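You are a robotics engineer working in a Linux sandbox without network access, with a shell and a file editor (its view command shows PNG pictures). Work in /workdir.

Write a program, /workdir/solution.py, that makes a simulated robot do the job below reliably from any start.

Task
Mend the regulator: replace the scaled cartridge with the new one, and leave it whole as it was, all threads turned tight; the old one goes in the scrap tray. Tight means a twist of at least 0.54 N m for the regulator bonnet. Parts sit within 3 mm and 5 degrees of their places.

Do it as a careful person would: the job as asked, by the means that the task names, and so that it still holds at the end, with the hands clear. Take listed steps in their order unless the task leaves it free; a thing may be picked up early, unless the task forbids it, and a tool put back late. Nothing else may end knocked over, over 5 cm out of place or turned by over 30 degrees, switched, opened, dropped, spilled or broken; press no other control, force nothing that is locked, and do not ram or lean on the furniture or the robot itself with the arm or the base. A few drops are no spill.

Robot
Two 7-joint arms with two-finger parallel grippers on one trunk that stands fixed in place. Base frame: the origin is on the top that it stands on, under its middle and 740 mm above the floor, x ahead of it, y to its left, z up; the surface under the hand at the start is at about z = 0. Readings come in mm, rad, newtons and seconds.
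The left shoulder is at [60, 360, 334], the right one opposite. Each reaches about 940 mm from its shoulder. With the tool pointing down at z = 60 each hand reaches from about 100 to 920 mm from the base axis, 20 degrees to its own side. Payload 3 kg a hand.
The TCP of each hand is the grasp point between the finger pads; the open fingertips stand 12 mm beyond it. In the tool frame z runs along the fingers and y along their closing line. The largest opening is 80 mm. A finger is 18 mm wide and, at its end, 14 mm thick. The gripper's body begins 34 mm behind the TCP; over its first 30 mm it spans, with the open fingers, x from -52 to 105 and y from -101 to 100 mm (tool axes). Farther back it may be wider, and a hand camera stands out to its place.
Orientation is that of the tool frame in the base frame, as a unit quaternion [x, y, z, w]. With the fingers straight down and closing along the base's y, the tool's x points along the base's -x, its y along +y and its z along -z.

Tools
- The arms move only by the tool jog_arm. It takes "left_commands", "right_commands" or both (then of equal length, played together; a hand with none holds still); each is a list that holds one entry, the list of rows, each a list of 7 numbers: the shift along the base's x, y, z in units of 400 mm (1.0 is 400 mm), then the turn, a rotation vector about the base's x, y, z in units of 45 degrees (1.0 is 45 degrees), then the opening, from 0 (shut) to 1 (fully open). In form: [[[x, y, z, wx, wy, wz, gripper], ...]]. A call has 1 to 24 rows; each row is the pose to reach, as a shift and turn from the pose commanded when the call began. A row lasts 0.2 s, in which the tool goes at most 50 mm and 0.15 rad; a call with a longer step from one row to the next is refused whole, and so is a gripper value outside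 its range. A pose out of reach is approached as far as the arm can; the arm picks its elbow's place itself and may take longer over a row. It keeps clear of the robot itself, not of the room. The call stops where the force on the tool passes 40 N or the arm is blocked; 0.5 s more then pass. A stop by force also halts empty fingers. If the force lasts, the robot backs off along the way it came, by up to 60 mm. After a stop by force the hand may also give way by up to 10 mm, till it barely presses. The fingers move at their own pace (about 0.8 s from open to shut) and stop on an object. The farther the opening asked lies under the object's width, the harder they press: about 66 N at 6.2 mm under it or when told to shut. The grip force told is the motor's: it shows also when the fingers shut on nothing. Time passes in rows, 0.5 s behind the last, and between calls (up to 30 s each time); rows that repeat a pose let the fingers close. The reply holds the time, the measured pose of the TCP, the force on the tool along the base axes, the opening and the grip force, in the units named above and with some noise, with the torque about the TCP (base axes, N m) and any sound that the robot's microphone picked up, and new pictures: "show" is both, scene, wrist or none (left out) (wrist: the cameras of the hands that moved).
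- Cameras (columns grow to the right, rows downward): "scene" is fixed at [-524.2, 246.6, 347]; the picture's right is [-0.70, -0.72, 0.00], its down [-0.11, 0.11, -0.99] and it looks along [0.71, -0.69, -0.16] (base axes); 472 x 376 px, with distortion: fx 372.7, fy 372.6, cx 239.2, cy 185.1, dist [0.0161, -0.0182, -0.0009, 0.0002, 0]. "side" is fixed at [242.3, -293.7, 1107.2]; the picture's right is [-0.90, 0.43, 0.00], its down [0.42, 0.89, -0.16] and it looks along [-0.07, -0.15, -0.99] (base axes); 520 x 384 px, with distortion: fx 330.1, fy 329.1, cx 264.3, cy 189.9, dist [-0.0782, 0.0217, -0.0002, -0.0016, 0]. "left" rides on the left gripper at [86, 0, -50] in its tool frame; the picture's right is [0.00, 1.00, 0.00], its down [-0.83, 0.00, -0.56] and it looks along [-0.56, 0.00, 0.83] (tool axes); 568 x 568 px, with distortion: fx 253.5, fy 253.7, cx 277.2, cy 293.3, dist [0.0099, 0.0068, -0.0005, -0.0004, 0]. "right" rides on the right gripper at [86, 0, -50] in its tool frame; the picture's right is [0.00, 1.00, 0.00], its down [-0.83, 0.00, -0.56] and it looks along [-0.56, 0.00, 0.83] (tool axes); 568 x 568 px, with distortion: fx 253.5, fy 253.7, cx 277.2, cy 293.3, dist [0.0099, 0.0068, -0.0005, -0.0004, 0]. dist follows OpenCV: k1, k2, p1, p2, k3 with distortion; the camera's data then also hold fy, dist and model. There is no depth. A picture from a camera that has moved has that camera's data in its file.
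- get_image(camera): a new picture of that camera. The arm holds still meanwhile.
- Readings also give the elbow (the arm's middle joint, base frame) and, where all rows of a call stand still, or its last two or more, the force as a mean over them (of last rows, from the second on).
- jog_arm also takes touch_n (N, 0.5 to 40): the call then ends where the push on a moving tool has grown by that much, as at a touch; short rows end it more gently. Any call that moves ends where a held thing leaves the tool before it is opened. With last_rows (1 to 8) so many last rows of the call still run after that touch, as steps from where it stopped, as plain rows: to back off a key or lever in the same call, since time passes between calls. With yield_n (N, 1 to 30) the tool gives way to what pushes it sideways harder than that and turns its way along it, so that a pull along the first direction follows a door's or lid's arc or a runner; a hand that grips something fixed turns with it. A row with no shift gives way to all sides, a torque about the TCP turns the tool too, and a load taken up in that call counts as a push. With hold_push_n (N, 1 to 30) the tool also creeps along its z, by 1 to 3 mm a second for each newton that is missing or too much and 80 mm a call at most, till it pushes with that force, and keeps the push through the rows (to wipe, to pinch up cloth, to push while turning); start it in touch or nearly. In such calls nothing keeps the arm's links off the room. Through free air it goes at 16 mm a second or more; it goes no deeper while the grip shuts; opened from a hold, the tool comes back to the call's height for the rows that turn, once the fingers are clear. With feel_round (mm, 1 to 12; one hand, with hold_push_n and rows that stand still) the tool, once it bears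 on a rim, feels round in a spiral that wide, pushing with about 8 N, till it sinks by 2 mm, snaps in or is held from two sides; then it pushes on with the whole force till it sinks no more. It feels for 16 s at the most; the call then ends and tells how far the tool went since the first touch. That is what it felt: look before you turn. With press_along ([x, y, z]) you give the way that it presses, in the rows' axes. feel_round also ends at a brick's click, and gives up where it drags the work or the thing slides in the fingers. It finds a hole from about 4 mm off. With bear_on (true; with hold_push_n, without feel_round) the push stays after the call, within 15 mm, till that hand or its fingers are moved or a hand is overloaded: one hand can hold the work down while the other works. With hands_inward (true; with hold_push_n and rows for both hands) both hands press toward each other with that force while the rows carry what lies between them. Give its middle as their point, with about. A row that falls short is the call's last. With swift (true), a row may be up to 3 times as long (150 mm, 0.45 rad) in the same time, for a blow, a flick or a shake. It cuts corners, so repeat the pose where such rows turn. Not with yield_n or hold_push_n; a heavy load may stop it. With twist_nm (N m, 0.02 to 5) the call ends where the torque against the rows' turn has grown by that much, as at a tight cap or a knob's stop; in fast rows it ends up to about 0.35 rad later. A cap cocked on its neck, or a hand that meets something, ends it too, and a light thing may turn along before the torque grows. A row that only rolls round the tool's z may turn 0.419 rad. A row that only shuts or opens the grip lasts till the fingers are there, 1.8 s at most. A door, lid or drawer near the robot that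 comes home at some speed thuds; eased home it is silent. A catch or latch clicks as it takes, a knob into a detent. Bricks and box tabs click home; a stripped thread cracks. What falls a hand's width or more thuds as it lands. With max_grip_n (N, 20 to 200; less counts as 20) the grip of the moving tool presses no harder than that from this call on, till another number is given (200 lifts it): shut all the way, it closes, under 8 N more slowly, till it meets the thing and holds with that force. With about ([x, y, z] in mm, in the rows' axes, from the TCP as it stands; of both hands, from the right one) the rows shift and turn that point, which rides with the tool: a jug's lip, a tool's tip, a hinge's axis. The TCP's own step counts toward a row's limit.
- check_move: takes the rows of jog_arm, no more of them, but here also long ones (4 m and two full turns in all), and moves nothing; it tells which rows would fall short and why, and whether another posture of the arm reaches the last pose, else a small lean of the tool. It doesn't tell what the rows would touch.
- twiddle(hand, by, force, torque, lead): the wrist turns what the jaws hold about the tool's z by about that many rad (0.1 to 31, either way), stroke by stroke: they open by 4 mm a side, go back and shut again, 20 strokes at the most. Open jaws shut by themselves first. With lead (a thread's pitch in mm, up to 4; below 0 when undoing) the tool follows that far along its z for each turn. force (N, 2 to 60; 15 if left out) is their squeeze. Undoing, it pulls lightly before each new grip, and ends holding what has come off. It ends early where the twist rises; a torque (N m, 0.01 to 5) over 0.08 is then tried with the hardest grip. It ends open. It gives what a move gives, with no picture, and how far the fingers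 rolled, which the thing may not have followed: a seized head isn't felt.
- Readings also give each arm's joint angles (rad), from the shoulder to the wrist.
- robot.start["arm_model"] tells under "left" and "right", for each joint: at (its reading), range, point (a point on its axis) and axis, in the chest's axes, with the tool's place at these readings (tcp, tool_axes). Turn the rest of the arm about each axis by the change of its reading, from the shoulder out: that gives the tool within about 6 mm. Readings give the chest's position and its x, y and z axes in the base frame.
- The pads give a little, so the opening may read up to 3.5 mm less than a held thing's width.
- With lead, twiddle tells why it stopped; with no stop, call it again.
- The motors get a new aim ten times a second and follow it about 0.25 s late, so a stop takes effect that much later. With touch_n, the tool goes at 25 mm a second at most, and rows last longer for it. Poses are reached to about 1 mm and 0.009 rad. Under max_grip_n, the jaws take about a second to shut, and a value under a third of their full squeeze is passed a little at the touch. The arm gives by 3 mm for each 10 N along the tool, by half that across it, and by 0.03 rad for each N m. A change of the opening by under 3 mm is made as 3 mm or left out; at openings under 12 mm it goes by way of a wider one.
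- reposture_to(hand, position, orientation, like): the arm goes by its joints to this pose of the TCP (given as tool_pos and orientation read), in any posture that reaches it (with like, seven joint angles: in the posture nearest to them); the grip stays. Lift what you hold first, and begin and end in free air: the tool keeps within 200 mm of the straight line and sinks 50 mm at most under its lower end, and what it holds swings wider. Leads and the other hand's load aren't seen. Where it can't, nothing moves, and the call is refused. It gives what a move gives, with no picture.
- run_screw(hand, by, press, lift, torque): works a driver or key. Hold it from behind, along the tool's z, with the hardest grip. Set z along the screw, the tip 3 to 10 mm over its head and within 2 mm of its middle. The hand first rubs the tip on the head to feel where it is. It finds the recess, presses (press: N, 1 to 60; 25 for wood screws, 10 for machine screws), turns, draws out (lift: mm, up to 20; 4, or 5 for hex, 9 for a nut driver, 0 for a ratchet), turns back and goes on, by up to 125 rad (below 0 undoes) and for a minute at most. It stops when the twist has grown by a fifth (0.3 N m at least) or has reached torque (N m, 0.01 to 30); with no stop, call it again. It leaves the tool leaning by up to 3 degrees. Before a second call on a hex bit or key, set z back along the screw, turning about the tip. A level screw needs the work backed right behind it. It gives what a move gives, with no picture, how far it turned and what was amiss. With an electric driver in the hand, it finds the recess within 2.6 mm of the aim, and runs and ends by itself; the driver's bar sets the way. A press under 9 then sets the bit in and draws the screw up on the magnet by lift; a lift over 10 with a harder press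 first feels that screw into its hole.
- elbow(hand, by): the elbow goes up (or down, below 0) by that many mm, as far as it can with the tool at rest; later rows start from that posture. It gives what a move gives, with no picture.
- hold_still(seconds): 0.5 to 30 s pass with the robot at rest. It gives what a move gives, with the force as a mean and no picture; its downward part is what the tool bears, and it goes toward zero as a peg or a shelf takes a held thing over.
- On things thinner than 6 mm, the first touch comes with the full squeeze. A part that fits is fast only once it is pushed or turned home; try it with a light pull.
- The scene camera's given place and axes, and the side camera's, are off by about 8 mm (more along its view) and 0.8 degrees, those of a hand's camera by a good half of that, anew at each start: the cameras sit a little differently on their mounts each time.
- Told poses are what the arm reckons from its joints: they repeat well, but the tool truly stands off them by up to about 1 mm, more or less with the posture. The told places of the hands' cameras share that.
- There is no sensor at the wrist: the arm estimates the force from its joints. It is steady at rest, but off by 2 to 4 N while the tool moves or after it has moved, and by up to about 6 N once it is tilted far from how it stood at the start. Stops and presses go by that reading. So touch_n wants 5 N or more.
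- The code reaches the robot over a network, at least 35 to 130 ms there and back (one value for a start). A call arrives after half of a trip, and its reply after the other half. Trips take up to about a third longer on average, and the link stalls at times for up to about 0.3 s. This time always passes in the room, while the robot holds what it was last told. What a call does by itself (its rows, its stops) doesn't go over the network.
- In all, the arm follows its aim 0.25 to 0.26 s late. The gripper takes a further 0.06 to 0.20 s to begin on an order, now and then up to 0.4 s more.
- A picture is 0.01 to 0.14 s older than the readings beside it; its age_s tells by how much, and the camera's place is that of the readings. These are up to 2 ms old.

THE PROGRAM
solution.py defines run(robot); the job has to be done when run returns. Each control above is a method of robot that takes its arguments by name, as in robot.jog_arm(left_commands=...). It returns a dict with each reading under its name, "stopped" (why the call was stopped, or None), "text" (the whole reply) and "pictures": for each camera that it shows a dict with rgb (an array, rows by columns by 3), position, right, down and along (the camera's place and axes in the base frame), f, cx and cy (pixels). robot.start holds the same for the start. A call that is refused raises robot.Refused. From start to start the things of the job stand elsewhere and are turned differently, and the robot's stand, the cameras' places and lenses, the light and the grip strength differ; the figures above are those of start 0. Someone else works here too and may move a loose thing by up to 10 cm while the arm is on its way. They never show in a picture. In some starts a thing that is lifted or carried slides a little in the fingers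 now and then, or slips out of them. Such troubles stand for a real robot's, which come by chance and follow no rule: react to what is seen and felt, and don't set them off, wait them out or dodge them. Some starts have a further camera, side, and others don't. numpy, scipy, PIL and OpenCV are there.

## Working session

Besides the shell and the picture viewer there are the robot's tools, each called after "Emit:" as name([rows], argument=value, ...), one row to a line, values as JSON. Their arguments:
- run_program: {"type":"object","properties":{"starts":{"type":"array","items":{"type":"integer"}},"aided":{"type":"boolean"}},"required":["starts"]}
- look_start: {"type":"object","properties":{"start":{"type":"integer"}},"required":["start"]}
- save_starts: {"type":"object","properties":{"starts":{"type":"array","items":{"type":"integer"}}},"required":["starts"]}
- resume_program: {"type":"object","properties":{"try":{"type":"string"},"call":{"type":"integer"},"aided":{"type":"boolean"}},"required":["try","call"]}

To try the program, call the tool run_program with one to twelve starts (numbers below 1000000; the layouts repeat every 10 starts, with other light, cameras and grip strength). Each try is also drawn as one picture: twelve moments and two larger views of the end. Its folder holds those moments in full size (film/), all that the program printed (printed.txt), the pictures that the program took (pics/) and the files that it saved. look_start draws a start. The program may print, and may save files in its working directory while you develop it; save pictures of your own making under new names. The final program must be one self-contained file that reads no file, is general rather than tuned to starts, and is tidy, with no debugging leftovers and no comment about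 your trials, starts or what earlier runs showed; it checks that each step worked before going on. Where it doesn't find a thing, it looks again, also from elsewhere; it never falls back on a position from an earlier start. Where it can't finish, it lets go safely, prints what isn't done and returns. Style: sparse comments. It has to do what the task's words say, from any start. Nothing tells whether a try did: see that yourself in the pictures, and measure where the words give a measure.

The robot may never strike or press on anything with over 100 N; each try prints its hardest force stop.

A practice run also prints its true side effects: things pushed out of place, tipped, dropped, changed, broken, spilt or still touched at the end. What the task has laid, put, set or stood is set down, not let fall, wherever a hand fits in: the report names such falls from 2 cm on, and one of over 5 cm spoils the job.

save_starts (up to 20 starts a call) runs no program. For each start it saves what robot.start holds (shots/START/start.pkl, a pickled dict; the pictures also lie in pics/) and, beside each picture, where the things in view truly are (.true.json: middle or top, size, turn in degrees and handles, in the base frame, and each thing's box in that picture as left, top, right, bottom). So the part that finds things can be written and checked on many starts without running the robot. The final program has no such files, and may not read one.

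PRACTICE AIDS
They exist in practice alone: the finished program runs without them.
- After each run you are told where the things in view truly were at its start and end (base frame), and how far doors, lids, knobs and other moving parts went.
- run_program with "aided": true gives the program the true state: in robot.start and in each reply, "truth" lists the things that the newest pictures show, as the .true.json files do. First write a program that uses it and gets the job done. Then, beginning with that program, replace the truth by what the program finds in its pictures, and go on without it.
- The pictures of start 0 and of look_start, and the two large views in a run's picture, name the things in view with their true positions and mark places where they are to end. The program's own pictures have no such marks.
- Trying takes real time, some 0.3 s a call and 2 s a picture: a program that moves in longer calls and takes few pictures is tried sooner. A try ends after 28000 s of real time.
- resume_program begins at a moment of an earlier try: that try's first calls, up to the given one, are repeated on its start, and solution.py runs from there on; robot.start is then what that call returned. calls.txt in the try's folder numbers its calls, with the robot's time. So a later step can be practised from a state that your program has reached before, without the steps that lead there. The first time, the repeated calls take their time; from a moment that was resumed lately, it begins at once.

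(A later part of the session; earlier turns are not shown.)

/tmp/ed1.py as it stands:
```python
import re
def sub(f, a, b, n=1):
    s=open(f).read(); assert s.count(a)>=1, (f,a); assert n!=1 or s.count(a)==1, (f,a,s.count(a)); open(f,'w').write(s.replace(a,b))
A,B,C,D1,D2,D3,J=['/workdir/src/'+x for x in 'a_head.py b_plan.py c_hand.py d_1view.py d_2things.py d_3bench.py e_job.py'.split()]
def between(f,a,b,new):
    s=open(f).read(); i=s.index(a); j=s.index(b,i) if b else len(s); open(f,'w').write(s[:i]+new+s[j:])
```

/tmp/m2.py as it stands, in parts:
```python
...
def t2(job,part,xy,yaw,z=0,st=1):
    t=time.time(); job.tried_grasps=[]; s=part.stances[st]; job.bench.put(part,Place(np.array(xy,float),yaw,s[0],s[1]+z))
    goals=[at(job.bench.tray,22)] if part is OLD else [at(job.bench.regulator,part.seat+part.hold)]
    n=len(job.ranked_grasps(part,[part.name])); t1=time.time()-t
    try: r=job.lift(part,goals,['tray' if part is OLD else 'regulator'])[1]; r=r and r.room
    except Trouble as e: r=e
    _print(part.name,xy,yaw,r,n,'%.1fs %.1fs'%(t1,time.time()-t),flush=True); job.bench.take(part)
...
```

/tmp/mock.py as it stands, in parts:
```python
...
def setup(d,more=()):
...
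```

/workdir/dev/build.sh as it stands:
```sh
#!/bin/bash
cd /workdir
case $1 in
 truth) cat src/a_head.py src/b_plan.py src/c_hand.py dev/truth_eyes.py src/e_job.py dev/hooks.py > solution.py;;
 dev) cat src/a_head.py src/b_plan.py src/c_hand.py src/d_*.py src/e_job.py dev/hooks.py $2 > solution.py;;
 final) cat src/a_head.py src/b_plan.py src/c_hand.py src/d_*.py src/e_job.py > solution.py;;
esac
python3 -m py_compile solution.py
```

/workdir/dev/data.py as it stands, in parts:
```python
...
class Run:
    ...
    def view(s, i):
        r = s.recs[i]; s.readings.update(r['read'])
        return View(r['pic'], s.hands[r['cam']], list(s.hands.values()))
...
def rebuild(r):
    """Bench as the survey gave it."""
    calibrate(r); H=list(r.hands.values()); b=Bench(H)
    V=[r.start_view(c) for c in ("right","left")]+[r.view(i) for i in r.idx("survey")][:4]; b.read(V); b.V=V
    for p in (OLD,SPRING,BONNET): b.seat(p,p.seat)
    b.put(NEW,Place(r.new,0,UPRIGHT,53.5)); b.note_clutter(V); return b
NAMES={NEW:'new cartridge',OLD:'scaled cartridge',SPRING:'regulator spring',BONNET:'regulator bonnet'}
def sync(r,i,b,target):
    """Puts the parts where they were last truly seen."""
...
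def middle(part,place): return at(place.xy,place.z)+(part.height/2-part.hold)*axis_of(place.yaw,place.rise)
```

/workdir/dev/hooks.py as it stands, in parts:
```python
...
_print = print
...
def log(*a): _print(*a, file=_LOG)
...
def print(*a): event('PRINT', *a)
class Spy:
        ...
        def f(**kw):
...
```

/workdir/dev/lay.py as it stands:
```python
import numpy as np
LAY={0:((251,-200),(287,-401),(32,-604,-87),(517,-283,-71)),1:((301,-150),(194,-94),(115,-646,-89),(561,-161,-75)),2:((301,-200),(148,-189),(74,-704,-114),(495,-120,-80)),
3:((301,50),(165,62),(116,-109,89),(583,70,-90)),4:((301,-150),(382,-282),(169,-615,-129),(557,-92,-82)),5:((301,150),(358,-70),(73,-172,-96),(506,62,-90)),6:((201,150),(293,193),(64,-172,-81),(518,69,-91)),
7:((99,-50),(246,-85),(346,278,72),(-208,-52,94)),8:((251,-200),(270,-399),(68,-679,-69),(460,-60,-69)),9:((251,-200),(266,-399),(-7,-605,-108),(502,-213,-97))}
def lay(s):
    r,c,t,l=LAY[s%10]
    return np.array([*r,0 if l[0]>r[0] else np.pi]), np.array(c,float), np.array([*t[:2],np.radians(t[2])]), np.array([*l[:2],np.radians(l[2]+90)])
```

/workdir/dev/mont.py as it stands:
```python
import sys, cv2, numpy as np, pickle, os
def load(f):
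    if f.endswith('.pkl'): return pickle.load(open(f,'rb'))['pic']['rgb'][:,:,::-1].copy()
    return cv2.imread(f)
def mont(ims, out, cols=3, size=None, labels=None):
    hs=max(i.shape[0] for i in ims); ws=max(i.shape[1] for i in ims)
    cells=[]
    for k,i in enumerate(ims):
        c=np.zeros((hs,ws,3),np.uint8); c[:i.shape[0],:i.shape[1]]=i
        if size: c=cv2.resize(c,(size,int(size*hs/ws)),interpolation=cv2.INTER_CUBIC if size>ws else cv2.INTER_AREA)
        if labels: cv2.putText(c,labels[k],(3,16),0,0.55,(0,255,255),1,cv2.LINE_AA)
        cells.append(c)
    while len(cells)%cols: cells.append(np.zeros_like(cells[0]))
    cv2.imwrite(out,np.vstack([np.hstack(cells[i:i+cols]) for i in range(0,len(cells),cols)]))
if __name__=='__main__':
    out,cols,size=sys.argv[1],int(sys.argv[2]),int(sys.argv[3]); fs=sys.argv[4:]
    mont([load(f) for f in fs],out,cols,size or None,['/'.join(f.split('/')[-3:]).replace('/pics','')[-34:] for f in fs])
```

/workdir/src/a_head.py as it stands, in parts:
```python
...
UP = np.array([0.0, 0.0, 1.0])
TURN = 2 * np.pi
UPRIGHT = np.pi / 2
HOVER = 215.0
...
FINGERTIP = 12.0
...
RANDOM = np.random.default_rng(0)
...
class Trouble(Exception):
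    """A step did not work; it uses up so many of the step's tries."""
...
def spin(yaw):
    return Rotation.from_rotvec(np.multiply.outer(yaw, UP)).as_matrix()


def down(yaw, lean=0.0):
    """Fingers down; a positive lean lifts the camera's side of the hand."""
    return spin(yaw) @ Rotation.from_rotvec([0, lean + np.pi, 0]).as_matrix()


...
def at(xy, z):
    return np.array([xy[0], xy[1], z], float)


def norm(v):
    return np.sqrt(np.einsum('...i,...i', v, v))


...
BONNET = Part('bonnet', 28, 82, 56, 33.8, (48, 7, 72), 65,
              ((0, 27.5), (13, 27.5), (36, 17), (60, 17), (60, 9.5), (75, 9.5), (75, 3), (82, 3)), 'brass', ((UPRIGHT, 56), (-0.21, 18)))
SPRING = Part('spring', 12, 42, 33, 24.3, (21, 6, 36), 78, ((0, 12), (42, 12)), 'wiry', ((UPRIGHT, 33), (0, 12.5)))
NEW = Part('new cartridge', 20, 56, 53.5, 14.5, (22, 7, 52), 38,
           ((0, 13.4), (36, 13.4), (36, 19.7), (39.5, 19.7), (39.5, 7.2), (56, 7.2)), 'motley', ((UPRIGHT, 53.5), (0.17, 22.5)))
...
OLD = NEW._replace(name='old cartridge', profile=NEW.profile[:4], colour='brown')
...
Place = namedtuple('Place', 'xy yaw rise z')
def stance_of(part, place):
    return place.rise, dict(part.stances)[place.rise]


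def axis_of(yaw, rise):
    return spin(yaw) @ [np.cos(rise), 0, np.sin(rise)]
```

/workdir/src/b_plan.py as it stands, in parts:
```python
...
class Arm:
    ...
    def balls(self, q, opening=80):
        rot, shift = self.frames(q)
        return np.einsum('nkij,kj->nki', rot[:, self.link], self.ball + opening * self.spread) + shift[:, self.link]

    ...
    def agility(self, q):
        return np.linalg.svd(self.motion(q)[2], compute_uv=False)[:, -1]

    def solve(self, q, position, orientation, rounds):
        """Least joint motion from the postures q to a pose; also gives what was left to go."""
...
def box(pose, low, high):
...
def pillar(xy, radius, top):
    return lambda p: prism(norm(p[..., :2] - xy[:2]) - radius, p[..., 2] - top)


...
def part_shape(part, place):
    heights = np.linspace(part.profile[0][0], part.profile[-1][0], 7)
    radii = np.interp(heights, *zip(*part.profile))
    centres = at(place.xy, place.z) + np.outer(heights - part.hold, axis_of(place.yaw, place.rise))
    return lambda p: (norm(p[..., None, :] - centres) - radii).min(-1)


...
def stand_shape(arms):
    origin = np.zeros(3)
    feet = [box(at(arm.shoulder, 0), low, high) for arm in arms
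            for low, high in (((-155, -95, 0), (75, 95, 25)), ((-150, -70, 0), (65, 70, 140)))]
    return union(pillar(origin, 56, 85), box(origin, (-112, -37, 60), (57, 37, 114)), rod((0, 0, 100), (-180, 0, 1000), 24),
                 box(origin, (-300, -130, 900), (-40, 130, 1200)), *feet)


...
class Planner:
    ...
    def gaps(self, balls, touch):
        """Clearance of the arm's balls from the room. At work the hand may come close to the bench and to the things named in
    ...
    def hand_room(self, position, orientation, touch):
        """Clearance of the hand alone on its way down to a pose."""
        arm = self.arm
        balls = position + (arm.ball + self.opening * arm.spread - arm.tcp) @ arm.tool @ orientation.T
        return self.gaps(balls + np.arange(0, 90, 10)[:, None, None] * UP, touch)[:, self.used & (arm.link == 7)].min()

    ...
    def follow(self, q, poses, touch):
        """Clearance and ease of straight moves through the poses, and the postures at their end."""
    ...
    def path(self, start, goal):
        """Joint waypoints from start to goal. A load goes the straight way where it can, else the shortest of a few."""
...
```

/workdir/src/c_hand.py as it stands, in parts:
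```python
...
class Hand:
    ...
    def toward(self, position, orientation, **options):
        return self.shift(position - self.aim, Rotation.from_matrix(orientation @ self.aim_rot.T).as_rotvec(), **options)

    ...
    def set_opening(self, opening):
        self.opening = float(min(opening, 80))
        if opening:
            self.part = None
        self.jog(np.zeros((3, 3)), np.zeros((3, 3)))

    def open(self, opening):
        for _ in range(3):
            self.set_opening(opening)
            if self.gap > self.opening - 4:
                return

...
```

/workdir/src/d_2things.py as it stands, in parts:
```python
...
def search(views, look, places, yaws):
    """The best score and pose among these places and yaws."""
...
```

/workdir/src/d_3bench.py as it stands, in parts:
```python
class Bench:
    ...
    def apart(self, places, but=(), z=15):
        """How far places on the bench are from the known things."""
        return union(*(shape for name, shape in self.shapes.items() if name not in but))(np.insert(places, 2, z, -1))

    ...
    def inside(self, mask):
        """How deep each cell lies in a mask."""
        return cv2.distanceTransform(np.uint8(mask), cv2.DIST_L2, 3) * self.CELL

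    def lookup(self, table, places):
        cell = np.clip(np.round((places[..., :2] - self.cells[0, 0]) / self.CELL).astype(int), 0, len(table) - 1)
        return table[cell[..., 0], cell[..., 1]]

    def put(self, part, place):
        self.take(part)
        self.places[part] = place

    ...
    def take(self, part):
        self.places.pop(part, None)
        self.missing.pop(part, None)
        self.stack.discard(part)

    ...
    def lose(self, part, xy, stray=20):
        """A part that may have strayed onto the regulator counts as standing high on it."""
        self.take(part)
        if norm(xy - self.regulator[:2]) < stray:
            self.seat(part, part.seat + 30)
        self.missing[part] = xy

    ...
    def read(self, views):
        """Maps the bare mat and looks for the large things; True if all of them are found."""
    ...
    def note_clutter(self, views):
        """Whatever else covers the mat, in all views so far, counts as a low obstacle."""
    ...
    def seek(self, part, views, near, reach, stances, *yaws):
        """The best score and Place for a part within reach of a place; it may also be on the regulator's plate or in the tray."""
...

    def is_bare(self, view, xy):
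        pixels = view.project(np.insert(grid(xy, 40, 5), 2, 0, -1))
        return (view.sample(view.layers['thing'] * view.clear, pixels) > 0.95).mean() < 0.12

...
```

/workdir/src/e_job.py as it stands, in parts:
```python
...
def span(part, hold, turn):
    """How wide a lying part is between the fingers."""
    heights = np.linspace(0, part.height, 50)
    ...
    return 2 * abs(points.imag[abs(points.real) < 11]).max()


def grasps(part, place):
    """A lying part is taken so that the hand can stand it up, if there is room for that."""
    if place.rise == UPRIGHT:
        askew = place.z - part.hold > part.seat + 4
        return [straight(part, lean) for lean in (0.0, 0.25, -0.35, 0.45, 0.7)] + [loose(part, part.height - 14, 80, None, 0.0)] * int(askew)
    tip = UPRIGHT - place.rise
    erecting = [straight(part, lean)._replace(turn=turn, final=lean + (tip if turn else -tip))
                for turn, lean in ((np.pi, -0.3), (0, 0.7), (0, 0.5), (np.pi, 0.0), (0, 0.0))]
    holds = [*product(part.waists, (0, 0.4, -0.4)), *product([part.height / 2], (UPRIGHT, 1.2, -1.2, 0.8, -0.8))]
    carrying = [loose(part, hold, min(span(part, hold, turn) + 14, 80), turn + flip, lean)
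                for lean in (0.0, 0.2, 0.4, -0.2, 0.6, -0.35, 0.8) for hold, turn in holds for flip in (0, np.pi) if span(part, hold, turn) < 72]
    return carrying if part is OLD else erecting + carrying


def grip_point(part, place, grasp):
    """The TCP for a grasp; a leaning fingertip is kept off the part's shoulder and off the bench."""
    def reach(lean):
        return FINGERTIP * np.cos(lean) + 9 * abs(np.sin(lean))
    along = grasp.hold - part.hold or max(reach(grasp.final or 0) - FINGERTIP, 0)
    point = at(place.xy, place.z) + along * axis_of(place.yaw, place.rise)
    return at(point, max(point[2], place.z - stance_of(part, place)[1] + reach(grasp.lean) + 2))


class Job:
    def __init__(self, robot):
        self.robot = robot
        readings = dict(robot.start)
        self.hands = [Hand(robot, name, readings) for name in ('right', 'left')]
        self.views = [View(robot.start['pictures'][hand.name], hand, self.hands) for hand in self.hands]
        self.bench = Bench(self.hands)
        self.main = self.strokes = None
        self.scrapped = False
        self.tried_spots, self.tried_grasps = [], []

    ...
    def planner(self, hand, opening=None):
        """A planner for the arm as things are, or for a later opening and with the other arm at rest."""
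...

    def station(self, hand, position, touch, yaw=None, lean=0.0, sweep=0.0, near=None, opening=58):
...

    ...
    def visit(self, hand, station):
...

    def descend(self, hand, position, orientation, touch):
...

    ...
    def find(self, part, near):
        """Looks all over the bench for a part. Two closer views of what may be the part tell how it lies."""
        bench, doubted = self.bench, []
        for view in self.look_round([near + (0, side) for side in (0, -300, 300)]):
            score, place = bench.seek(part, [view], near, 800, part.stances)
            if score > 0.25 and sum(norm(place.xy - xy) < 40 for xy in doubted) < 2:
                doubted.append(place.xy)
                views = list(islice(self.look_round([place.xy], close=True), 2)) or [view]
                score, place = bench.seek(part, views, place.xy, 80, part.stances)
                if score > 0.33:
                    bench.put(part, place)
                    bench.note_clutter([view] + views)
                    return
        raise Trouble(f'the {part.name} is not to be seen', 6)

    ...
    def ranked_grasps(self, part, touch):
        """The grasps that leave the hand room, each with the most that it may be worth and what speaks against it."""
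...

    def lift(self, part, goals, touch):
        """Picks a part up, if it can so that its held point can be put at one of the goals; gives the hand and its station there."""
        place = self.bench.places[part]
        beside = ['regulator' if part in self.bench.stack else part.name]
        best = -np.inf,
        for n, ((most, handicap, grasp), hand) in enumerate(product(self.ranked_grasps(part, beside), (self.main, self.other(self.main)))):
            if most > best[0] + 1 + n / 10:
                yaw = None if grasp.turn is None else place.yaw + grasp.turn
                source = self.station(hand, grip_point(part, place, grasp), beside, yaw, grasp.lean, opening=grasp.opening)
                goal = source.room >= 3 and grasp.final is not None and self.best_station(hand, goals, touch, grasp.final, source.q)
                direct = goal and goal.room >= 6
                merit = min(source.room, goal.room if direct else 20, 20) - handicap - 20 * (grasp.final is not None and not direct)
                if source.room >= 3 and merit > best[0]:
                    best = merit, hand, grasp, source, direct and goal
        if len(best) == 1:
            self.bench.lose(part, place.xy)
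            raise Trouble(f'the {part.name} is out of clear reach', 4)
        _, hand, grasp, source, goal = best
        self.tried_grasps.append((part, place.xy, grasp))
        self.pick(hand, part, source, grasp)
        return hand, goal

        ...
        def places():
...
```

View /workdir/view/base.png

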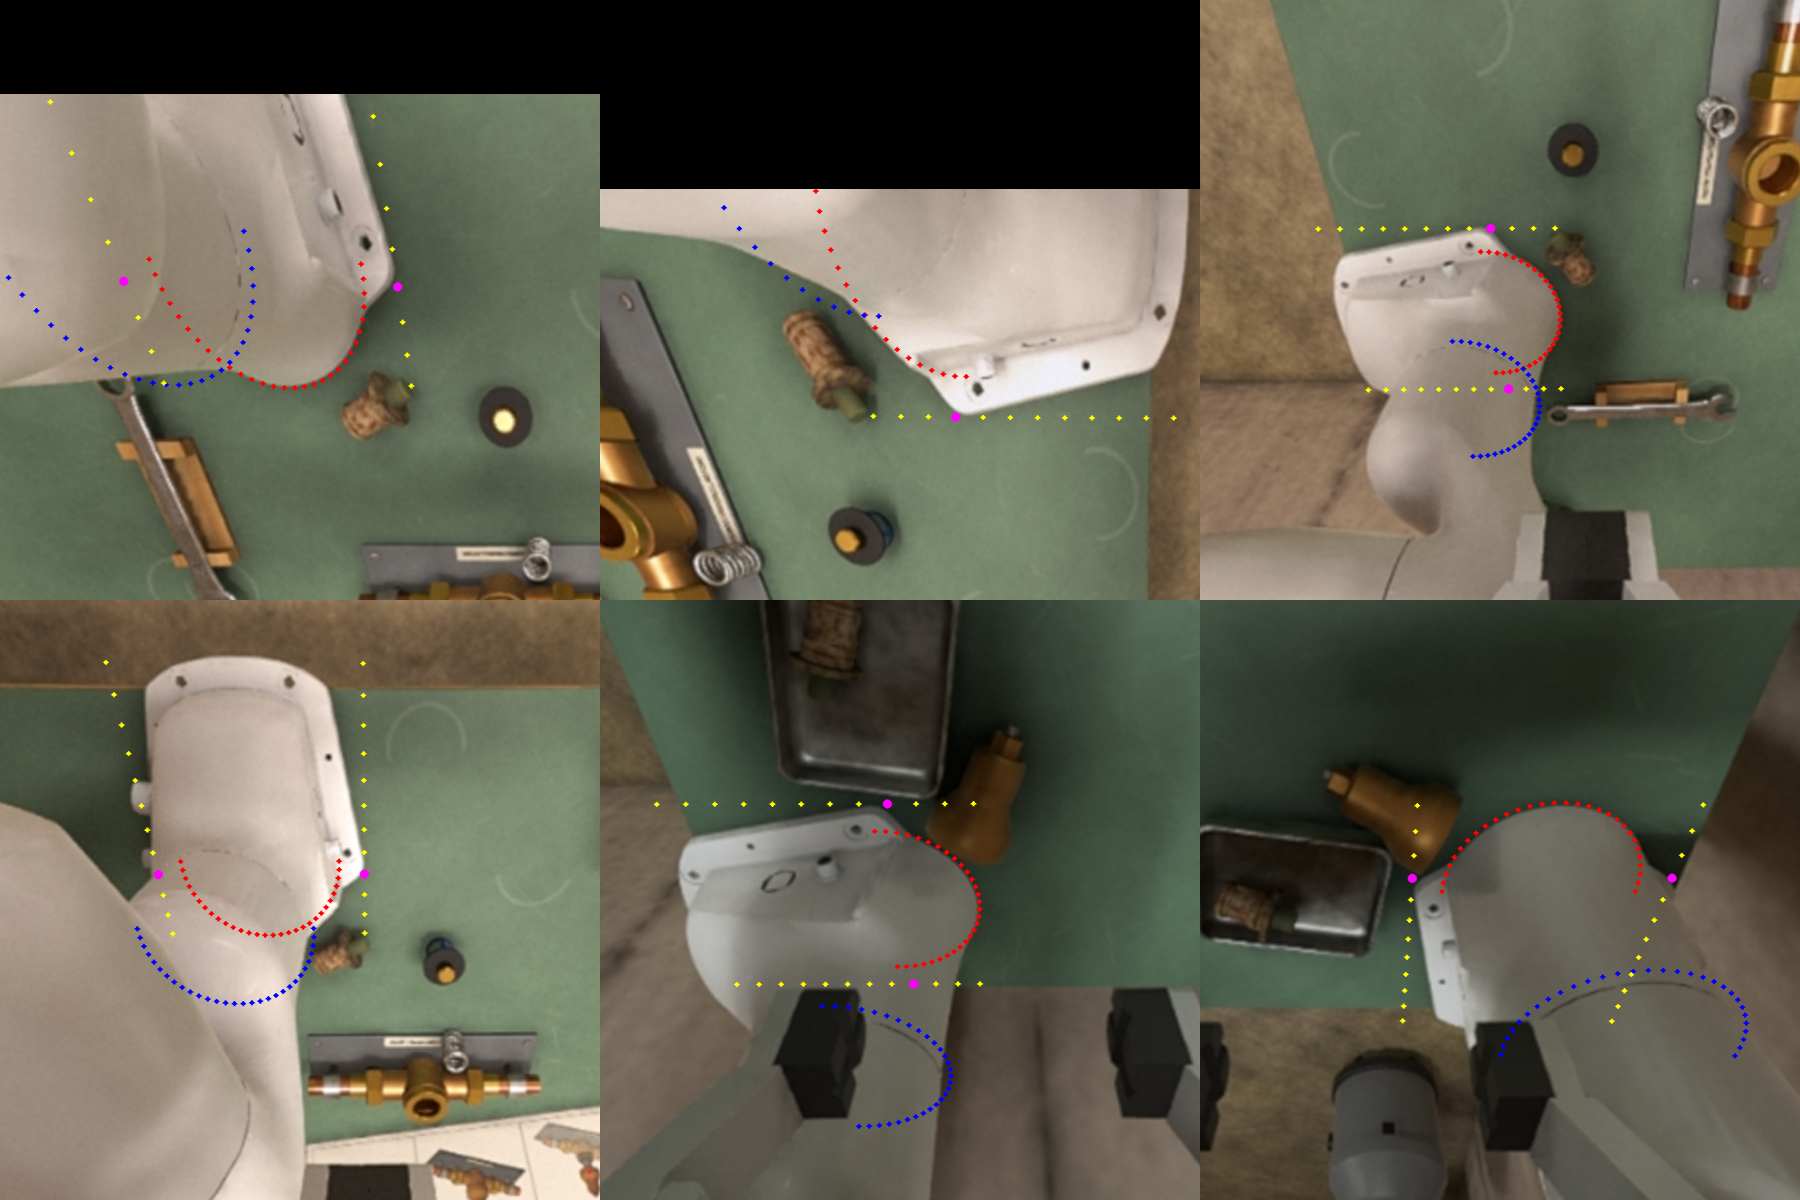

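```bash
cd /workdir; cat > /tmp/e3.py <<'E'
exec(open('/tmp/ed1.py').read())
sub(B,"((-155, -95, 0), (75, 95, 25)), ((-150, -70, 0), (65, 70, 140)))]\n","((-155, -95, 0), (22, 95, 25)), ((-150, -70, 0), (0, 70, 140)))]\n    feet += [pillar(arm.shoulder, radius, top) for arm in arms for radius, top in ((72, 45), (64, 140))]\n")
sub(J,"""for lean in (0.0, 0.2, 0.4, -0.2, 0.6, -0.35, 0.8) for hold, turn in holds for flip in (0, np.pi) if span(part, hold, turn) < 72]""",
"""for lean in sorted(np.arange(-4, 9) / 10, key=abs) for hold, turn in holds for flip in (0, np.pi) if span(part, hold, turn) < 72]""")
sub(J,"    point = at(place.xy, place.z) + along * axis_of(place.yaw, place.rise)\n","    point = at(place.xy, place.z + (0 if grasp.width else 3)) + along * axis_of(place.yaw, place.rise)\n")
E
python3 /tmp/e3.py; dev/build.sh dev; cat > /tmp/m3.py <<'E'
exec(open('/tmp/m2.py').read())
job=setup('015_start25',(8,9,10)); t2(job,NEW,(370.4,80.7),4.84)
job=setup('015_start42',(8,9,10)); t2(job,OLD,(131.8,-267.2),2.09)
job=setup('015_start47',(8,9,10)); t2(job,SPRING,(140,-7),1.24,4.5)
E
python3 /tmp/m3.py
cat > /tmp/m4.py <<'E'
# parts rolled against whatever stands in their way
exec(open('/tmp/m2.py').read())
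import sys
rng=np.random.default_rng(int(sys.argv[1])); res=[]
for s in sys.argv[2:]:
    job=setup('015_start'+s,(8,9,10)); b=job.bench; picks=[]
    job.pick=lambda *a: picks.append(a)
    for k in range(9):
        part=(SPRING,OLD,BONNET)[k%3]; st=part.stances[1]
        for _ in range(200):
            xy=b.regulator[:2]+rng.normal(0,130,2); yaw=rng.uniform(0,TURN); d=axis_of(yaw+UPRIGHT,0)[:2]
            hs=np.linspace(0,part.height,12); rs=np.interp(hs,*zip(*(NEW if part is OLD else part).profile)); S=dict(b.shapes); S['plate']=box(b.regulator,(-45+8,-130+8,0),(45-8,130-8,15))
            def gap(xy,yaw):
                P=at(xy,st[1])+np.outer(hs-part.hold,axis_of(yaw,st[0])); return min(((f(P)-rs).min(),n) for n,f in S.items())
            if gap(xy,yaw)[0]<5: continue
            for t in range(60):
                xy=xy+3*d
                if gap(xy,yaw)[0]<2: break
            if t<59 and b.lookup(b.top,xy): break
        n=gap(xy,yaw)[1]; job.tried_grasps=[]; b.put(part,Place(xy,yaw,*st)); t=time.time()
        goals=[at(b.tray,22)] if part is OLD else [at(b.regulator,part.seat+part.hold)]
        m=len(job.ranked_grasps(part,[part.name]))
        try: job.lift(part,goals,['tray' if part is OLD else 'regulator']); r='ok %.0f'%picks[-1][2].room
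        except Trouble as e: r='NO'
        b.take(part); _print(s,part.name,n,np.round(xy),'%.1f'%yaw,m,r,'%.0fs'%(time.time()-t),flush=True)
E
(timeout 550 python3 /tmp/m4.py 1 40 41 42 43 44 > /tmp/o1.txt 2>&1 &  timeout 550 python3 /tmp/m4.py 2 45 46 47 48 49 > /tmp/o2.txt 2>&1; wait); cat /tmp/o1.txt /tmp/o2.txt | grep -c ok; cat /tmp/o1.txt /tmp/o2.txt | grep -v ok
```

```text
   pick left 3 (28.0, None, np.float64(70.0), 1.5707963267948966, np.float64(0.2), None)
new cartridge (370.4, 80.7) 4.84 False 2 0.6s 2.0s
old cartridge (131.8, -267.2) 2.09 the old cartridge is out of clear reach 4 0.7s 4.5s
   pick left 13 (21.0, None, np.float64(61.84222771806367), -1.2, np.float64(0.7), None)
spring (140, -7) 1.24 False 4 0.7s 2.0s
61
40 bonnet plate [ 185. -233.] 4.7 0 NO 1s
40 bonnet stand [  26. -233.] 3.0 0 NO 1s
40 spring regulator [ 175. -290.] 4.1 1 NO 2s
41 spring stand [ 137. -317.] 1.8 0 NO 2s
41 old cartridge stand [ 123. -310.] 2.5 0 NO 1s
42 spring new cartridge [ 155. -220.] 6.0 12 NO 11s
42 spring stand [ 22. -65.] 0.1 0 NO 1s
42 old cartridge stand [ 71. -37.] 0.6 0 NO 1s
43 spring stand [103. 264.] 0.6 8 NO 8s
44 bonnet leaflet [436. -75.] 5.2 0 NO 1s
44 old cartridge stand [  65. -241.] 2.7 14 NO 15s
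44 bonnet stand [  95. -252.] 2.5 0 NO 1s
45 spring stand [148. 337.] 0.9 0 NO 1s
45 old cartridge stand [164. 429.] 1.2 25 NO 10s
45 bonnet plate [234. 124.] 4.6 0 NO 1s
46 spring regulator [252. 118.] 1.6 0 NO 1s
46 old cartridge plate [151. 183.] 5.0 10 NO 9s
46 spring stand [130. 420.] 3.1 18 NO 10s
47 bonnet leaflet [ -91. -105.] 2.0 3 NO 3s
47 spring stand [ -13. -252.] 3.3 4 NO 4s
47 spring regulator [  37. -116.] 4.6 0 NO 1s
48 spring stand [ 139. -412.] 2.3 8 NO 4s
48 old cartridge stand [   4. -240.] 3.0 8 NO 9s
48 old cartridge stand [ 157. -363.] 1.1 0 NO 1s
48 bonnet leaflet [300.  37.] 5.3 0 NO 1s
49 old cartridge stand [ 136. -391.] 2.1 19 NO 6s
49 spring stand [  31. -240.] 2.7 9 NO 10s
49 spring new cartridge [ 237. -404.] 5.4 10 NO 7s
49 bonnet plate [ 315. -216.] 1.4 0 NO 1s
```

```bash
cd /workdir; cat > /tmp/e4.py <<'E'
exec(open('/tmp/ed1.py').read())
sub(B,"((72, 45), (64, 140))","((72, 20), (67, 50), (60, 140))")
sub(J,"np.arange(-4, 9) / 10","np.arange(-6, 11) / 10")
between(J,"def grip_point(","\n\nclass Job",'''def grip_point(part, place, grasp, yaw):
    """The TCP for a grasp. A leaning fingertip is kept off the part's shoulder and off the bench; a loose grasp is a shallow one."""
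    def reach(lean):
        return FINGERTIP * np.cos(lean) + 9 * abs(np.sin(lean))
    along = grasp.hold - part.hold or max(reach(grasp.final or 0) - FINGERTIP, 0)
    point = at(place.xy, place.z) + along * axis_of(place.yaw, place.rise)
    if grasp.turn is not None and not grasp.width:
        point -= (4 + 7 * np.sin(grasp.turn) ** 2) * down(yaw, grasp.lean)[:, 2]
    return at(point, max(point[2], place.z - stance_of(part, place)[1] + reach(grasp.lean) + 2))
''')
s=open(J).read()
s=s.replace("def grip_point(part, place, grasp, yaw)","def grip_point(part, place, grasp)").replace("* down(yaw, grasp.lean)[:, 2]","* down(place.yaw + grasp.turn, grasp.lean)[:, 2]")
open(J,'w').write(s)
E
python3 /tmp/e4.py; dev/build.sh dev; cat > /tmp/m5.py <<'E'
exec(open('/tmp/m2.py').read())
import sys,re
L=[l for l in open(sys.argv[1]) if ' NO ' in l]; cur=None
def parts_of(pl,q,touch):
    arm=pl.arm; balls=arm.balls(q,pl.opening); c,r=pl.others
    oth=(norm(balls[:,:,None]-c)-r).min(-1)-arm.radius-10; m=pl.used&(arm.link>1); pen=np.where(arm.link<6,12,0)
    g=(pl.gaps(balls,touch)-pen)[0]; o=(oth-pen)[0]; a,b=arm.pairs
    own=(norm(balls[:,a]-balls[:,b])-arm.radius[a]-arm.radius[b])[:,pl.used[b]].min()
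    return 'room %.0f(L%d) other %.0f(L%d) own %.0f lim %.0f ag %.0f'%(g[m].min(),arm.link[m][g[m].argmin()],o[m].min(),arm.link[m][o[m].argmin()],own,250*np.minimum(q-arm.low,arm.high-q).min(),250*arm.agility(q)[0]-18)
for l in L:
    s=l.split()[0]
    if s!=cur:
        job=setup('015_start'+s,(8,9,10)); b=job.bench; cur=s; picks=[]; job.pick=lambda *a: picks.append(a)
    part={'bon':BONNET,'spr':SPRING,'old':OLD}[l.split()[1][:3]]; m=re.search(r'\[(.*)\] ([\d.]+)',l); xy=np.array(m.group(1).split(),float); yaw=float(m.group(2))
    job.tried_grasps=[]; place=Place(xy,yaw,*part.stances[1]); b.put(part,place); t=time.time()
    goals=[at(b.tray,22)] if part is OLD else [at(b.regulator,part.seat+part.hold)]
    G=job.ranked_grasps(part,[part.name])
    try: job.lift(part,goals,['tray' if part is OLD else 'regulator']); r='ok %.0f'%picks[-1][2].room
    except Trouble as e: r='NO'
    _print(l[:l.index(']')+6],len(G),r,'%.0fs'%(time.time()-t),flush=True)
    if r=='NO' and G:
        b.put(part,place); O=[(job.station(h,grip_point(part,place,g),[part.name],yaw+g.turn,g.lean,opening=g.opening),h,g) for _,_,g in G[:8] for h in job.hands]
        st,h,g=max(O,key=lambda o:o[0].room); pl=job.planner(h,g.opening); qb=h.arm.solve(st.q,grip_point(part,place,g),down(st.yaw,g.lean),20)[0][0]
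        _print('     ',h.name,'%.0f'%st.room,'lean',g.lean,'top',parts_of(pl,st.q,None),'| bottom',parts_of(pl,qb,[part.name]))
    b.take(part)
E
(timeout 550 python3 /tmp/m5.py /tmp/o1.txt > /tmp/p1.txt 2>&1 &  timeout 550 python3 /tmp/m5.py /tmp/o2.txt > /tmp/p2.txt 2>&1; wait); cat /tmp/p1.txt /tmp/p2.txt
```

```text
40 bonnet plate [ 185. -233.] 4.7  0 NO 1s
40 bonnet stand [  26. -233.] 3.0  3 NO 5s
      right -12 lean 1.0 top room 67(L7) other 361(L7) own 6 lim 0 ag 81 | bottom room -9(L6) other 418(L7) own 18 lim 39 ag 99
40 spring regulator [ 175. -290.] 4.1  3 NO 4s
      left -48 lean 0.3 top room 18(L4) other -33(L5) own 246 lim 204 ag 78 | bottom room -21(L3) other -43(L6) own 252 lim 208 ag 86
41 spring stand [ 137. -317.] 1.8  2 NO 4s
      left -10 lean -0.5 top room 70(L7) other 1(L7) own 260 lim 273 ag 72 | bottom room 8(L7) other -10(L5) own 260 lim 188 ag 74
41 old cartridge stand [ 123. -310.] 2.5  12 ok 5 15s
42 spring new cartridge [ 155. -220.] 6.0  24 NO 20s
      left -16 lean 0.2 top room 109(L7) other -3(L6) own 212 lim 209 ag 85 | bottom room 9(L7) other -7(L6) own 208 lim 152 ag 94
42 spring stand [ 22. -65.] 0.1  3 NO 5s
      right -23 lean 0.9 top room 28(L7) other 278(L7) own -16 lim 14 ag 53 | bottom room -5(L6) other 330(L7) own 28 lim 35 ag 60
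42 old cartridge stand [ 71. -37.] 0.6  3 ok 4 5s
43 spring stand [103. 264.] 0.6  25 ok 8 13s
44 bonnet leaflet [436. -75.] 5.2  0 NO 2s
44 old cartridge stand [  65. -241.] 2.7  33 ok 22 29s
44 bonnet stand [  95. -252.] 2.5  7 NO 10s
      right 2 lean 0.8 top room 28(L6) other 278(L6) own 13 lim 8 ag 84 | bottom room 2(L5) other 301(L6) own 29 lim 34 ag 90
45 spring stand [148. 337.] 0.9  8 NO 9s
      left -9 lean 0.9 top room 45(L5) other 275(L5) own -7 lim 5 ag 81 | bottom room -8(L5) other 269(L5) own 8 lim 35 ag 90
45 old cartridge stand [164. 429.] 1.2  70 ok 21 31s
45 bonnet plate [234. 124.] 4.6  0 NO 1s
46 spring regulator [252. 118.] 1.6  6 ok 6 4s
46 old cartridge plate [151. 183.] 5.0  18 NO 15s
      right -15 lean 0.2 top room 36(L5) other -3(L6) own 210 lim 233 ag 99 | bottom room 12(L7) other 3(L6) own 204 lim 241 ag 78
46 spring stand [130. 420.] 3.1  46 ok 8 9s
47 bonnet leaflet [ -91. -105.] 2.0  6 NO 6s
      left -56 lean 0.6 top room 57(L5) other -21(L6) own 211 lim 163 ag 94 | bottom room 5(L7) other -8(L6) own 207 lim 120 ag 96
47 spring stand [ -13. -252.] 3.3  6 NO 7s
      left 1 lean -0.5 top room 3(L5) other 7(L7) own 253 lim 209 ag 62 | bottom room 2(L5) other 54(L7) own 267 lim 117 ag 31
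47 spring regulator [  37. -116.] 4.6  0 NO 2s
48 spring stand [ 139. -412.] 2.3  15 NO 8s
      left -56 lean 0.7 top room 66(L7) other -56(L7) own 252 lim 53 ag 45 | bottom room 9(L7) other 6(L5) own 252 lim 39 ag 35
48 old cartridge stand [   4. -240.] 3.0  18 ok 8 23s
48 old cartridge stand [ 157. -363.] 1.1  4 NO 2s
      right -inf lean -0.4 top room 147(L2) other 571(L2) own 153 lim 114 ag 131 | bottom room 143(L7) other 340(L7) own 1 lim 0 ag 57
48 bonnet leaflet [300.  37.] 5.3  0 NO 2s
49 old cartridge stand [ 136. -391.] 2.1  34 ok 6 14s
49 spring stand [  31. -240.] 2.7  17 ok 7 7s
49 spring new cartridge [ 237. -404.] 5.4  20 NO 14s
      left -55 lean 0.2 top room 110(L7) other -29(L5) own 243 lim 101 ag 30 | bottom room 14(L7) other -53(L5) own 243 lim 38 ag 29
49 bonnet plate [ 315. -216.] 1.4  0 NO 1s
```

```bash
cd /workdir; cat /tmp/c10.py; cat > /tmp/c11.py <<'E'
# every 'find' view of run 015: best score at the true part and elsewhere
import sys; sys.path.insert(0,'/workdir/dev')
from data import *
byname={p.name:p for p in NAMES}
for s in sys.argv[1:]:
    r=Run('/workdir/runs/015_start'+s,45); b=rebuild(r); L=open(r.d+'/log.txt').read().split('\n'); last=None; out=''; n=0
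    for k,l in enumerate(L):
        m=re.search(r'find PIC p(\d+)',l)
        if not m or int(m.group(1))>45: continue
        nm=next(x for x in L[k:] if 'find_part' in x); part=next(p for p in NAMES if p.name in nm[:32]); i=int(m.group(1))-1
        if part is not last: print(out,flush=True); out='%s %s: '%(s,part.name); last=part; n=0
        n+=1
        if n>5: continue
        sync(r,i,b,part); c=np.array(r.recs[i]['seen'][NAMES[part]]['centre'])
        cs=[np.array(x['seen'][NAMES[part]]['centre']) for x in r.recs[i:i+4]]
        sc,p=b.seek(part,[r.view(i)],c[:2],800,part.stances)
        out+=' | %.2f %s %.0f'%(sc,'U' if p.rise==UPRIGHT else 'L',min(norm(middle(part,p)-c) for c in cs)) if p else ' | -'
    print(out,flush=True)
E
(timeout 570 python3 /tmp/c11.py 41 43 42 40 49 54 > /tmp/p1.txt 2>&1 &  timeout 570 python3 /tmp/c11.py 25 44 45 46 47 48 > /tmp/p2.txt 2>&1; wait); cat /tmp/p1.txt /tmp/p2.txt | grep .
```

```text
import sys; sys.path.insert(0,'/workdir/dev')
from data import *
for r in runs(*sys.argv[1:]):
    b=rebuild(r); cl=b.fixed.pop('clutter'); b.take(NEW)
    S=[b.seek(NEW,[v],b.regulator,800,NEW.stances[:1]) for v in b.V]
    T=[s for s,p in S if p and norm(p.xy-r.new)<20]; F=[s for s,p in S if p and norm(p.xy-r.new)>20]
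    out='T %.2f F %.2f'%(max(T+[0]),max(F+[0])); b.fixed['clutter']=cl
    V=[r.view(i) for i in r.idx('reach_bonnet')[:2]]; b.see_regulator(V); out+=' reg %s'%(b.regulator[:2]-r.reg[:2]).round(1)
    for i in r.idx('approach')[:6]:
        w=r.recs[i]['who']; part=NEW if 'fit_new' in w else BONNET if 'screw_on' in w else SPRING
        t=r.true(i,NAMES[part])
        if 'scrap' in w or not t or t['tilt']>20: continue
        sync(r,i,b,part)
        v=r.view(i); s,p=b.seek(part,[v],np.array(t['centre'][:2]),136,part.stances[:1])
        pose,sh=trace([v],round_rim(part,p[2:]),np.r_[p.xy,p.yaw],contrast(part),(5,3,2))
        out+=' | %s %.2f %.1f %.2f'%(part.name[0],s,norm(pose[:2]-t['centre'][:2]),sh)
    print(r.n,out,flush=True)
41 spring:  | 0.80 L 1 | 0.80 L 1 | 0.86 L 1
41 old cartridge:  | 0.31 L 160 | 0.30 L 148 | 0.31 L 157 | 0.25 L 146 | 0.51 L 163
41 new cartridge:  | 0.00 L 639 | - | - | 0.04 L 6 | 0.32 L 14
43 bonnet:  | 0.60 L 3 | 0.77 L 2 | 0.74 L 3
43 spring:  | 0.91 U 11 | 0.89 L 1 | 0.84 L 3
43 old cartridge:  | 0.64 L 2 | 0.55 L 13 | 0.65 L 2
43 new cartridge:  | 0.47 L 389 | 0.55 L 389 | 0.53 L 403 | 0.48 L 387 | 0.38 L 236
42 bonnet:  | 0.64 L 3 | 0.79 L 2 | 0.74 L 1
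42 spring:  | 0.40 L 284 | 0.36 L 13 | 0.70 U 4
42 old cartridge:  | 0.89 L 2 | 0.58 L 2 | 0.68 L 3 | 0.54 L 1 | 0.81 L 2
40 bonnet:  | 0.97 L 2 | 0.97 L 1 | 0.01 L 382 | 0.08 L 35 | 0.80 L 4
49 spring:  | 0.04 L 564 | - | - | 0.53 U 11 | -
54 spring:  | 0.45 U 0 | 0.27 U 2 | 0.69 U 2
54 old cartridge:  | 1.00 U 1 | 0.92 U 4 | 0.98 U 2
54 new cartridge:  | 0.81 U 3 | 1.00 U 2 | 0.99 U 2
54 spring:  | - | 0.26 L 118 | 0.63 U 3 | 0.21 L 85 | 0.35 U 2
25 bonnet:  | 0.92 U 1 | 0.83 U 3 | 0.86 U 2
25 spring:  | 0.86 L 1 | 0.89 L 1 | 0.63 L 2
25 new cartridge:  | 0.66 L 1 | 0.68 L 2 | 0.67 L 1 | 0.63 L 1 | 0.68 L 1
44 bonnet:  | 0.88 L 1 | 0.88 L 2 | 1.00 L 1
44 spring:  | 0.33 U 1 | - | 0.13 L 264 | 0.36 U 6 | 0.30 U 3
44 old cartridge:  | 0.91 L 4 | 0.87 L 1 | 0.88 L 1
44 new cartridge:  | 0.86 U 1 | 0.98 U 1 | 0.68 U 2
44 spring:  | 0.37 U 10 | 0.85 U 9 | 0.68 L 1
45 old cartridge:  | 0.82 L 1 | 0.72 L 6 | 0.76 L 5
45 new cartridge:  | 0.70 U 5 | 0.84 U 1 | 0.54 U 4
45 bonnet:  | 0.61 L 3 | 0.50 L 4 | 0.51 L 2 | 0.55 L 3 | 0.52 L 3
46 spring:  | 0.44 U 11 | 0.88 L 3 | 0.81 L 2
46 old cartridge:  | 0.98 L 3 | 0.86 L 2 | 0.67 L 19
46 spring:  | 0.79 L 3 | 0.90 L 2 | 0.94 L 4
46 bonnet:  | 0.86 L 4 | 0.83 L 2 | 0.81 L 2
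47 bonnet:  | 0.85 U 4 | 0.84 U 1 | 0.89 U 2
47 spring:  | 0.57 U 11 | 0.68 L 7 | 0.78 L 3
47 old cartridge:  | 0.92 L 5 | 0.94 L 1 | 0.81 L 3
47 new cartridge:  | 0.47 L 1 | 0.81 L 1 | 0.97 L 4
47 spring:  | 0.62 L 8 | 0.76 L 7 | 0.78 L 3 | 0.63 L 8 | 0.69 L 8
48 bonnet:  | 0.80 L 1 | 0.90 L 1 | 1.00 L 2
48 spring:  | 0.80 L 1 | 0.91 U 9 | 0.75 L 2 | 0.47 L 2 | 0.82 L 1
48 bonnet:  | 0.89 L 1 | 0.93 L 1 | 1.00 L 2
```

```bash
cd /workdir; cat > /tmp/e5.py <<'E'
exec(open('/tmp/ed1.py').read())
sub(A,"""    return spin(yaw) @ [np.cos(rise), 0, np.sin(rise)]
""","""    return spin(yaw) @ [np.cos(rise), 0, np.sin(rise)]


def middle_of(part, place):
    return at(place.xy, place.z) + (part.height / 2 - part.hold) * axis_of(place.yaw, place.rise)
""")
sub(D3,"    def is_bare(self",'''    def identify(self, part, views, near):
        """The score, Place and kind of what looks like a part; it may be another one that has been knocked there."""
        score, place = self.seek(part, views, near, 80, part.stances)
        found = [(score, place, part)]
        for other in self.places.keys() - self.stack if place else ():
            score, there = self.seek(other, views, place.xy, 56, other.stances)
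            if score > 0.5 and norm(middle_of(other, there) - middle_of(part, place)) < 30:
                found.append((score - 0.1, there, other))
        return max(found, key=lambda entry: entry[0])

    def is_bare(self''')
sub(J,"""                score, place = bench.seek(part, views, place.xy, 80, part.stances)
                if score > 0.33:
                    bench.put(part, place)
                    bench.note_clutter([view] + views)
                    return
""","""                score, place, seen = bench.identify(part, views, place.xy)
                if score > 0.33:
                    bench.put(seen, place)
                    if seen is part:
                        bench.note_clutter([view] + views)
                        return
""")
sub(J,'''def grip_point(part, place, grasp):
    """The TCP for a grasp. A leaning fingertip is kept off the part's shoulder and off the bench; a loose grasp is a shallow one."""
    def reach(lean):
        return FINGERTIP * np.cos(lean) + 9 * abs(np.sin(lean))
''','''def tip_depth(lean):
    return FINGERTIP * np.cos(lean) + 9 * abs(np.sin(lean))


def grip_point(part, place, grasp):
    """The TCP for a grasp. A leaning fingertip is kept off the part's shoulder and off the bench; a loose grasp is a shallow one."""
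''')
sub(J,"max(reach(grasp.final or 0)","max(tip_depth(grasp.final or 0)")
sub(J,"+ reach(grasp.lean) + 2))","+ tip_depth(grasp.lean) + 2))")
sub(J,"""        if len(best) == 1:
            self.bench.lose(part, place.xy)
            raise Trouble(f'the {part.name} is out of clear reach', 4)
""","""        if len(best) == 1:
            if part not in self.bench.stack:
                self.nudge(part)
            self.bench.lose(part, place.xy)
            raise Trouble(f'the {part.name} is out of clear reach', 3)
""")
sub(J,"    def lift(self, part",'''    def ranked_pushes(self, part):
        """Straight strokes of the shut fingers that move a part toward the open, as start, end, yaw and lean."""
        bench, place = self.bench, self.bench.places[part]
        planner, ranked = self.planner(self.main, 1), []
        for way in axis_of(np.arange(16) * TURN / 16, 0):
            behind, ahead = (middle_of(part, place) + np.outer(np.arange(0, 81, 4), side * way) for side in (-1, 1))
            stroke = np.array([behind[np.argmax(part_shape(part, place)(behind) > 20)], ahead[10]])
            free = np.minimum(bench.apart(ahead[:, :2], [part.name], 25), bench.lookup(bench.inside(bench.top), ahead) - 60)
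            if free.min() > min(free[0] - 4, 30):
                for yaw, lean in product(np.arange(16) * TURN / 16, (0.0, 0.25, -0.25, 0.5, -0.5, 0.75, 1.0)):
                    start, end = stroke + (tip_depth(lean) + part.radius / 4 - 3) * UP
                    room = min(planner.hand_room(start, down(yaw, lean), []), planner.hand_room(end, down(yaw, lean), [part.name]))
                    if room >= 3:
                        ranked.append((min(room, 15) + min(free[-1], 90) / 5 + RANDOM.uniform(0, 8), start, end, yaw, lean))
        return [entry[1:] for entry in sorted(ranked, key=lambda entry: -entry[0])]

    def nudge(self, part):
        for (start, end, yaw, lean), hand in product(self.ranked_pushes(part)[:50], self.hands):
            station, orientation = self.station(hand, start, [], yaw, lean, opening=1), down(yaw, lean)
            way = [(between, orientation) for between in np.linspace([at(start, HOVER), start, end], [start, end, at(end, HOVER)], 4, axis=1).reshape(-1, 3)]
            if station.room >= 3 and min(self.planner(hand, 1).follow(station.q, way, [part.name])[:2]) >= 3:
                hand.set_opening(0)
                self.visit(hand, station)
                hand.lost = part
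                self.descend(hand, start, orientation, [])
                hand.toward(end, orientation, step=3.0, touch=13)
                return

    def lift(self, part''')
E
python3 /tmp/e5.py; dev/build.sh dev; cat >> /tmp/m2.py <<'E'
def stub(job,picks):
    job.pick=lambda *a: picks.append(a)
    job.visit=lambda h,st: picks.append((h,None,st)); job.descend=lambda *a: None
    for h in job.hands: h.set_opening=lambda *a: None; h.toward=lambda e,*a,**k: _print('      nudge',picks[-1][0].name,'%.0f'%picks[-1][2].room,np.round(picks[-1][2].xy),np.round(e),picks[-1][2].lean)
E
sed -i 's/job.pick=lambda \*a: picks.append(a)/stub(job,picks)/; s/if r==.NO. and G:/if 0:/' /tmp/m5.py; grep ' NO ' /tmp/o1.txt | grep -vE '123. -310|71. -37|103. 264|65. -241' > /tmp/o1b.txt;  grep ' NO ' /tmp/o2.txt | grep -vE '164. 429|252. 118|130. 420|4. -240|136. -391|31. -240' > /tmp/o2b.txt
(timeout 570 python3 /tmp/m5.py /tmp/o1b.txt > /tmp/p1.txt 2>&1 &  timeout 570 python3 /tmp/m5.py /tmp/o2b.txt > /tmp/p2.txt 2>&1; wait); cat /tmp/p1.txt /tmp/p2.txt
```

```text
40 bonnet plate [ 185. -233.] 4.7  0 NO 16s
40 bonnet stand [  26. -233.] 3.0  3 NO 22s
40 spring regulator [ 175. -290.] 4.1  3 NO 8s
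41 spring stand [ 137. -317.] 1.8  2 NO 7s
42 spring new cartridge [ 155. -220.] 6.0  24 NO 34s
42 spring stand [ 22. -65.] 0.1  3 NO 11s
      nudge right 15 [ 454. -121.] [414. -25.  40.] 0.75
44 bonnet leaflet [436. -75.] 5.2  0 NO 5s
      nudge right 19 [  51. -238.] [ 144. -276.   39.] 1.0
44 bonnet stand [  95. -252.] 2.5  7 NO 14s
45 spring stand [148. 337.] 0.9  8 NO 24s
      nudge right 18 [256.  91.] [220. 176.  40.] 0.75
45 bonnet plate [234. 124.] 4.6  0 NO 5s
46 old cartridge plate [151. 183.] 5.0  18 NO 22s
47 bonnet leaflet [ -91. -105.] 2.0  6 NO 8s
47 spring stand [ -13. -252.] 3.3  6 NO 10s
47 spring regulator [  37. -116.] 4.6  0 NO 4s
48 spring stand [ 139. -412.] 2.3  15 NO 11s
48 old cartridge stand [ 157. -363.] 1.1  4 NO 5s
      nudge right 9 [315.  -6.] [277.  86.  40.] 0.5
48 bonnet leaflet [300.  37.] 5.3  0 NO 5s
49 spring new cartridge [ 237. -404.] 5.4  20 NO 23s
      nudge right 12 [ 294. -186.] [ 328. -267.   39.] 0.25
49 bonnet plate [ 315. -216.] 1.4  0 NO 4s
```

```bash
cd /workdir; dev/build.sh dev; rm -rf /tmp/src_016; cp -r src /tmp/src_016; python3 -m pyflakes solution.py 2>/dev/null | head; df -h /workdir | tail -1
```

```text
/dev/vda        252G  5.4G   76G   7% /
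```

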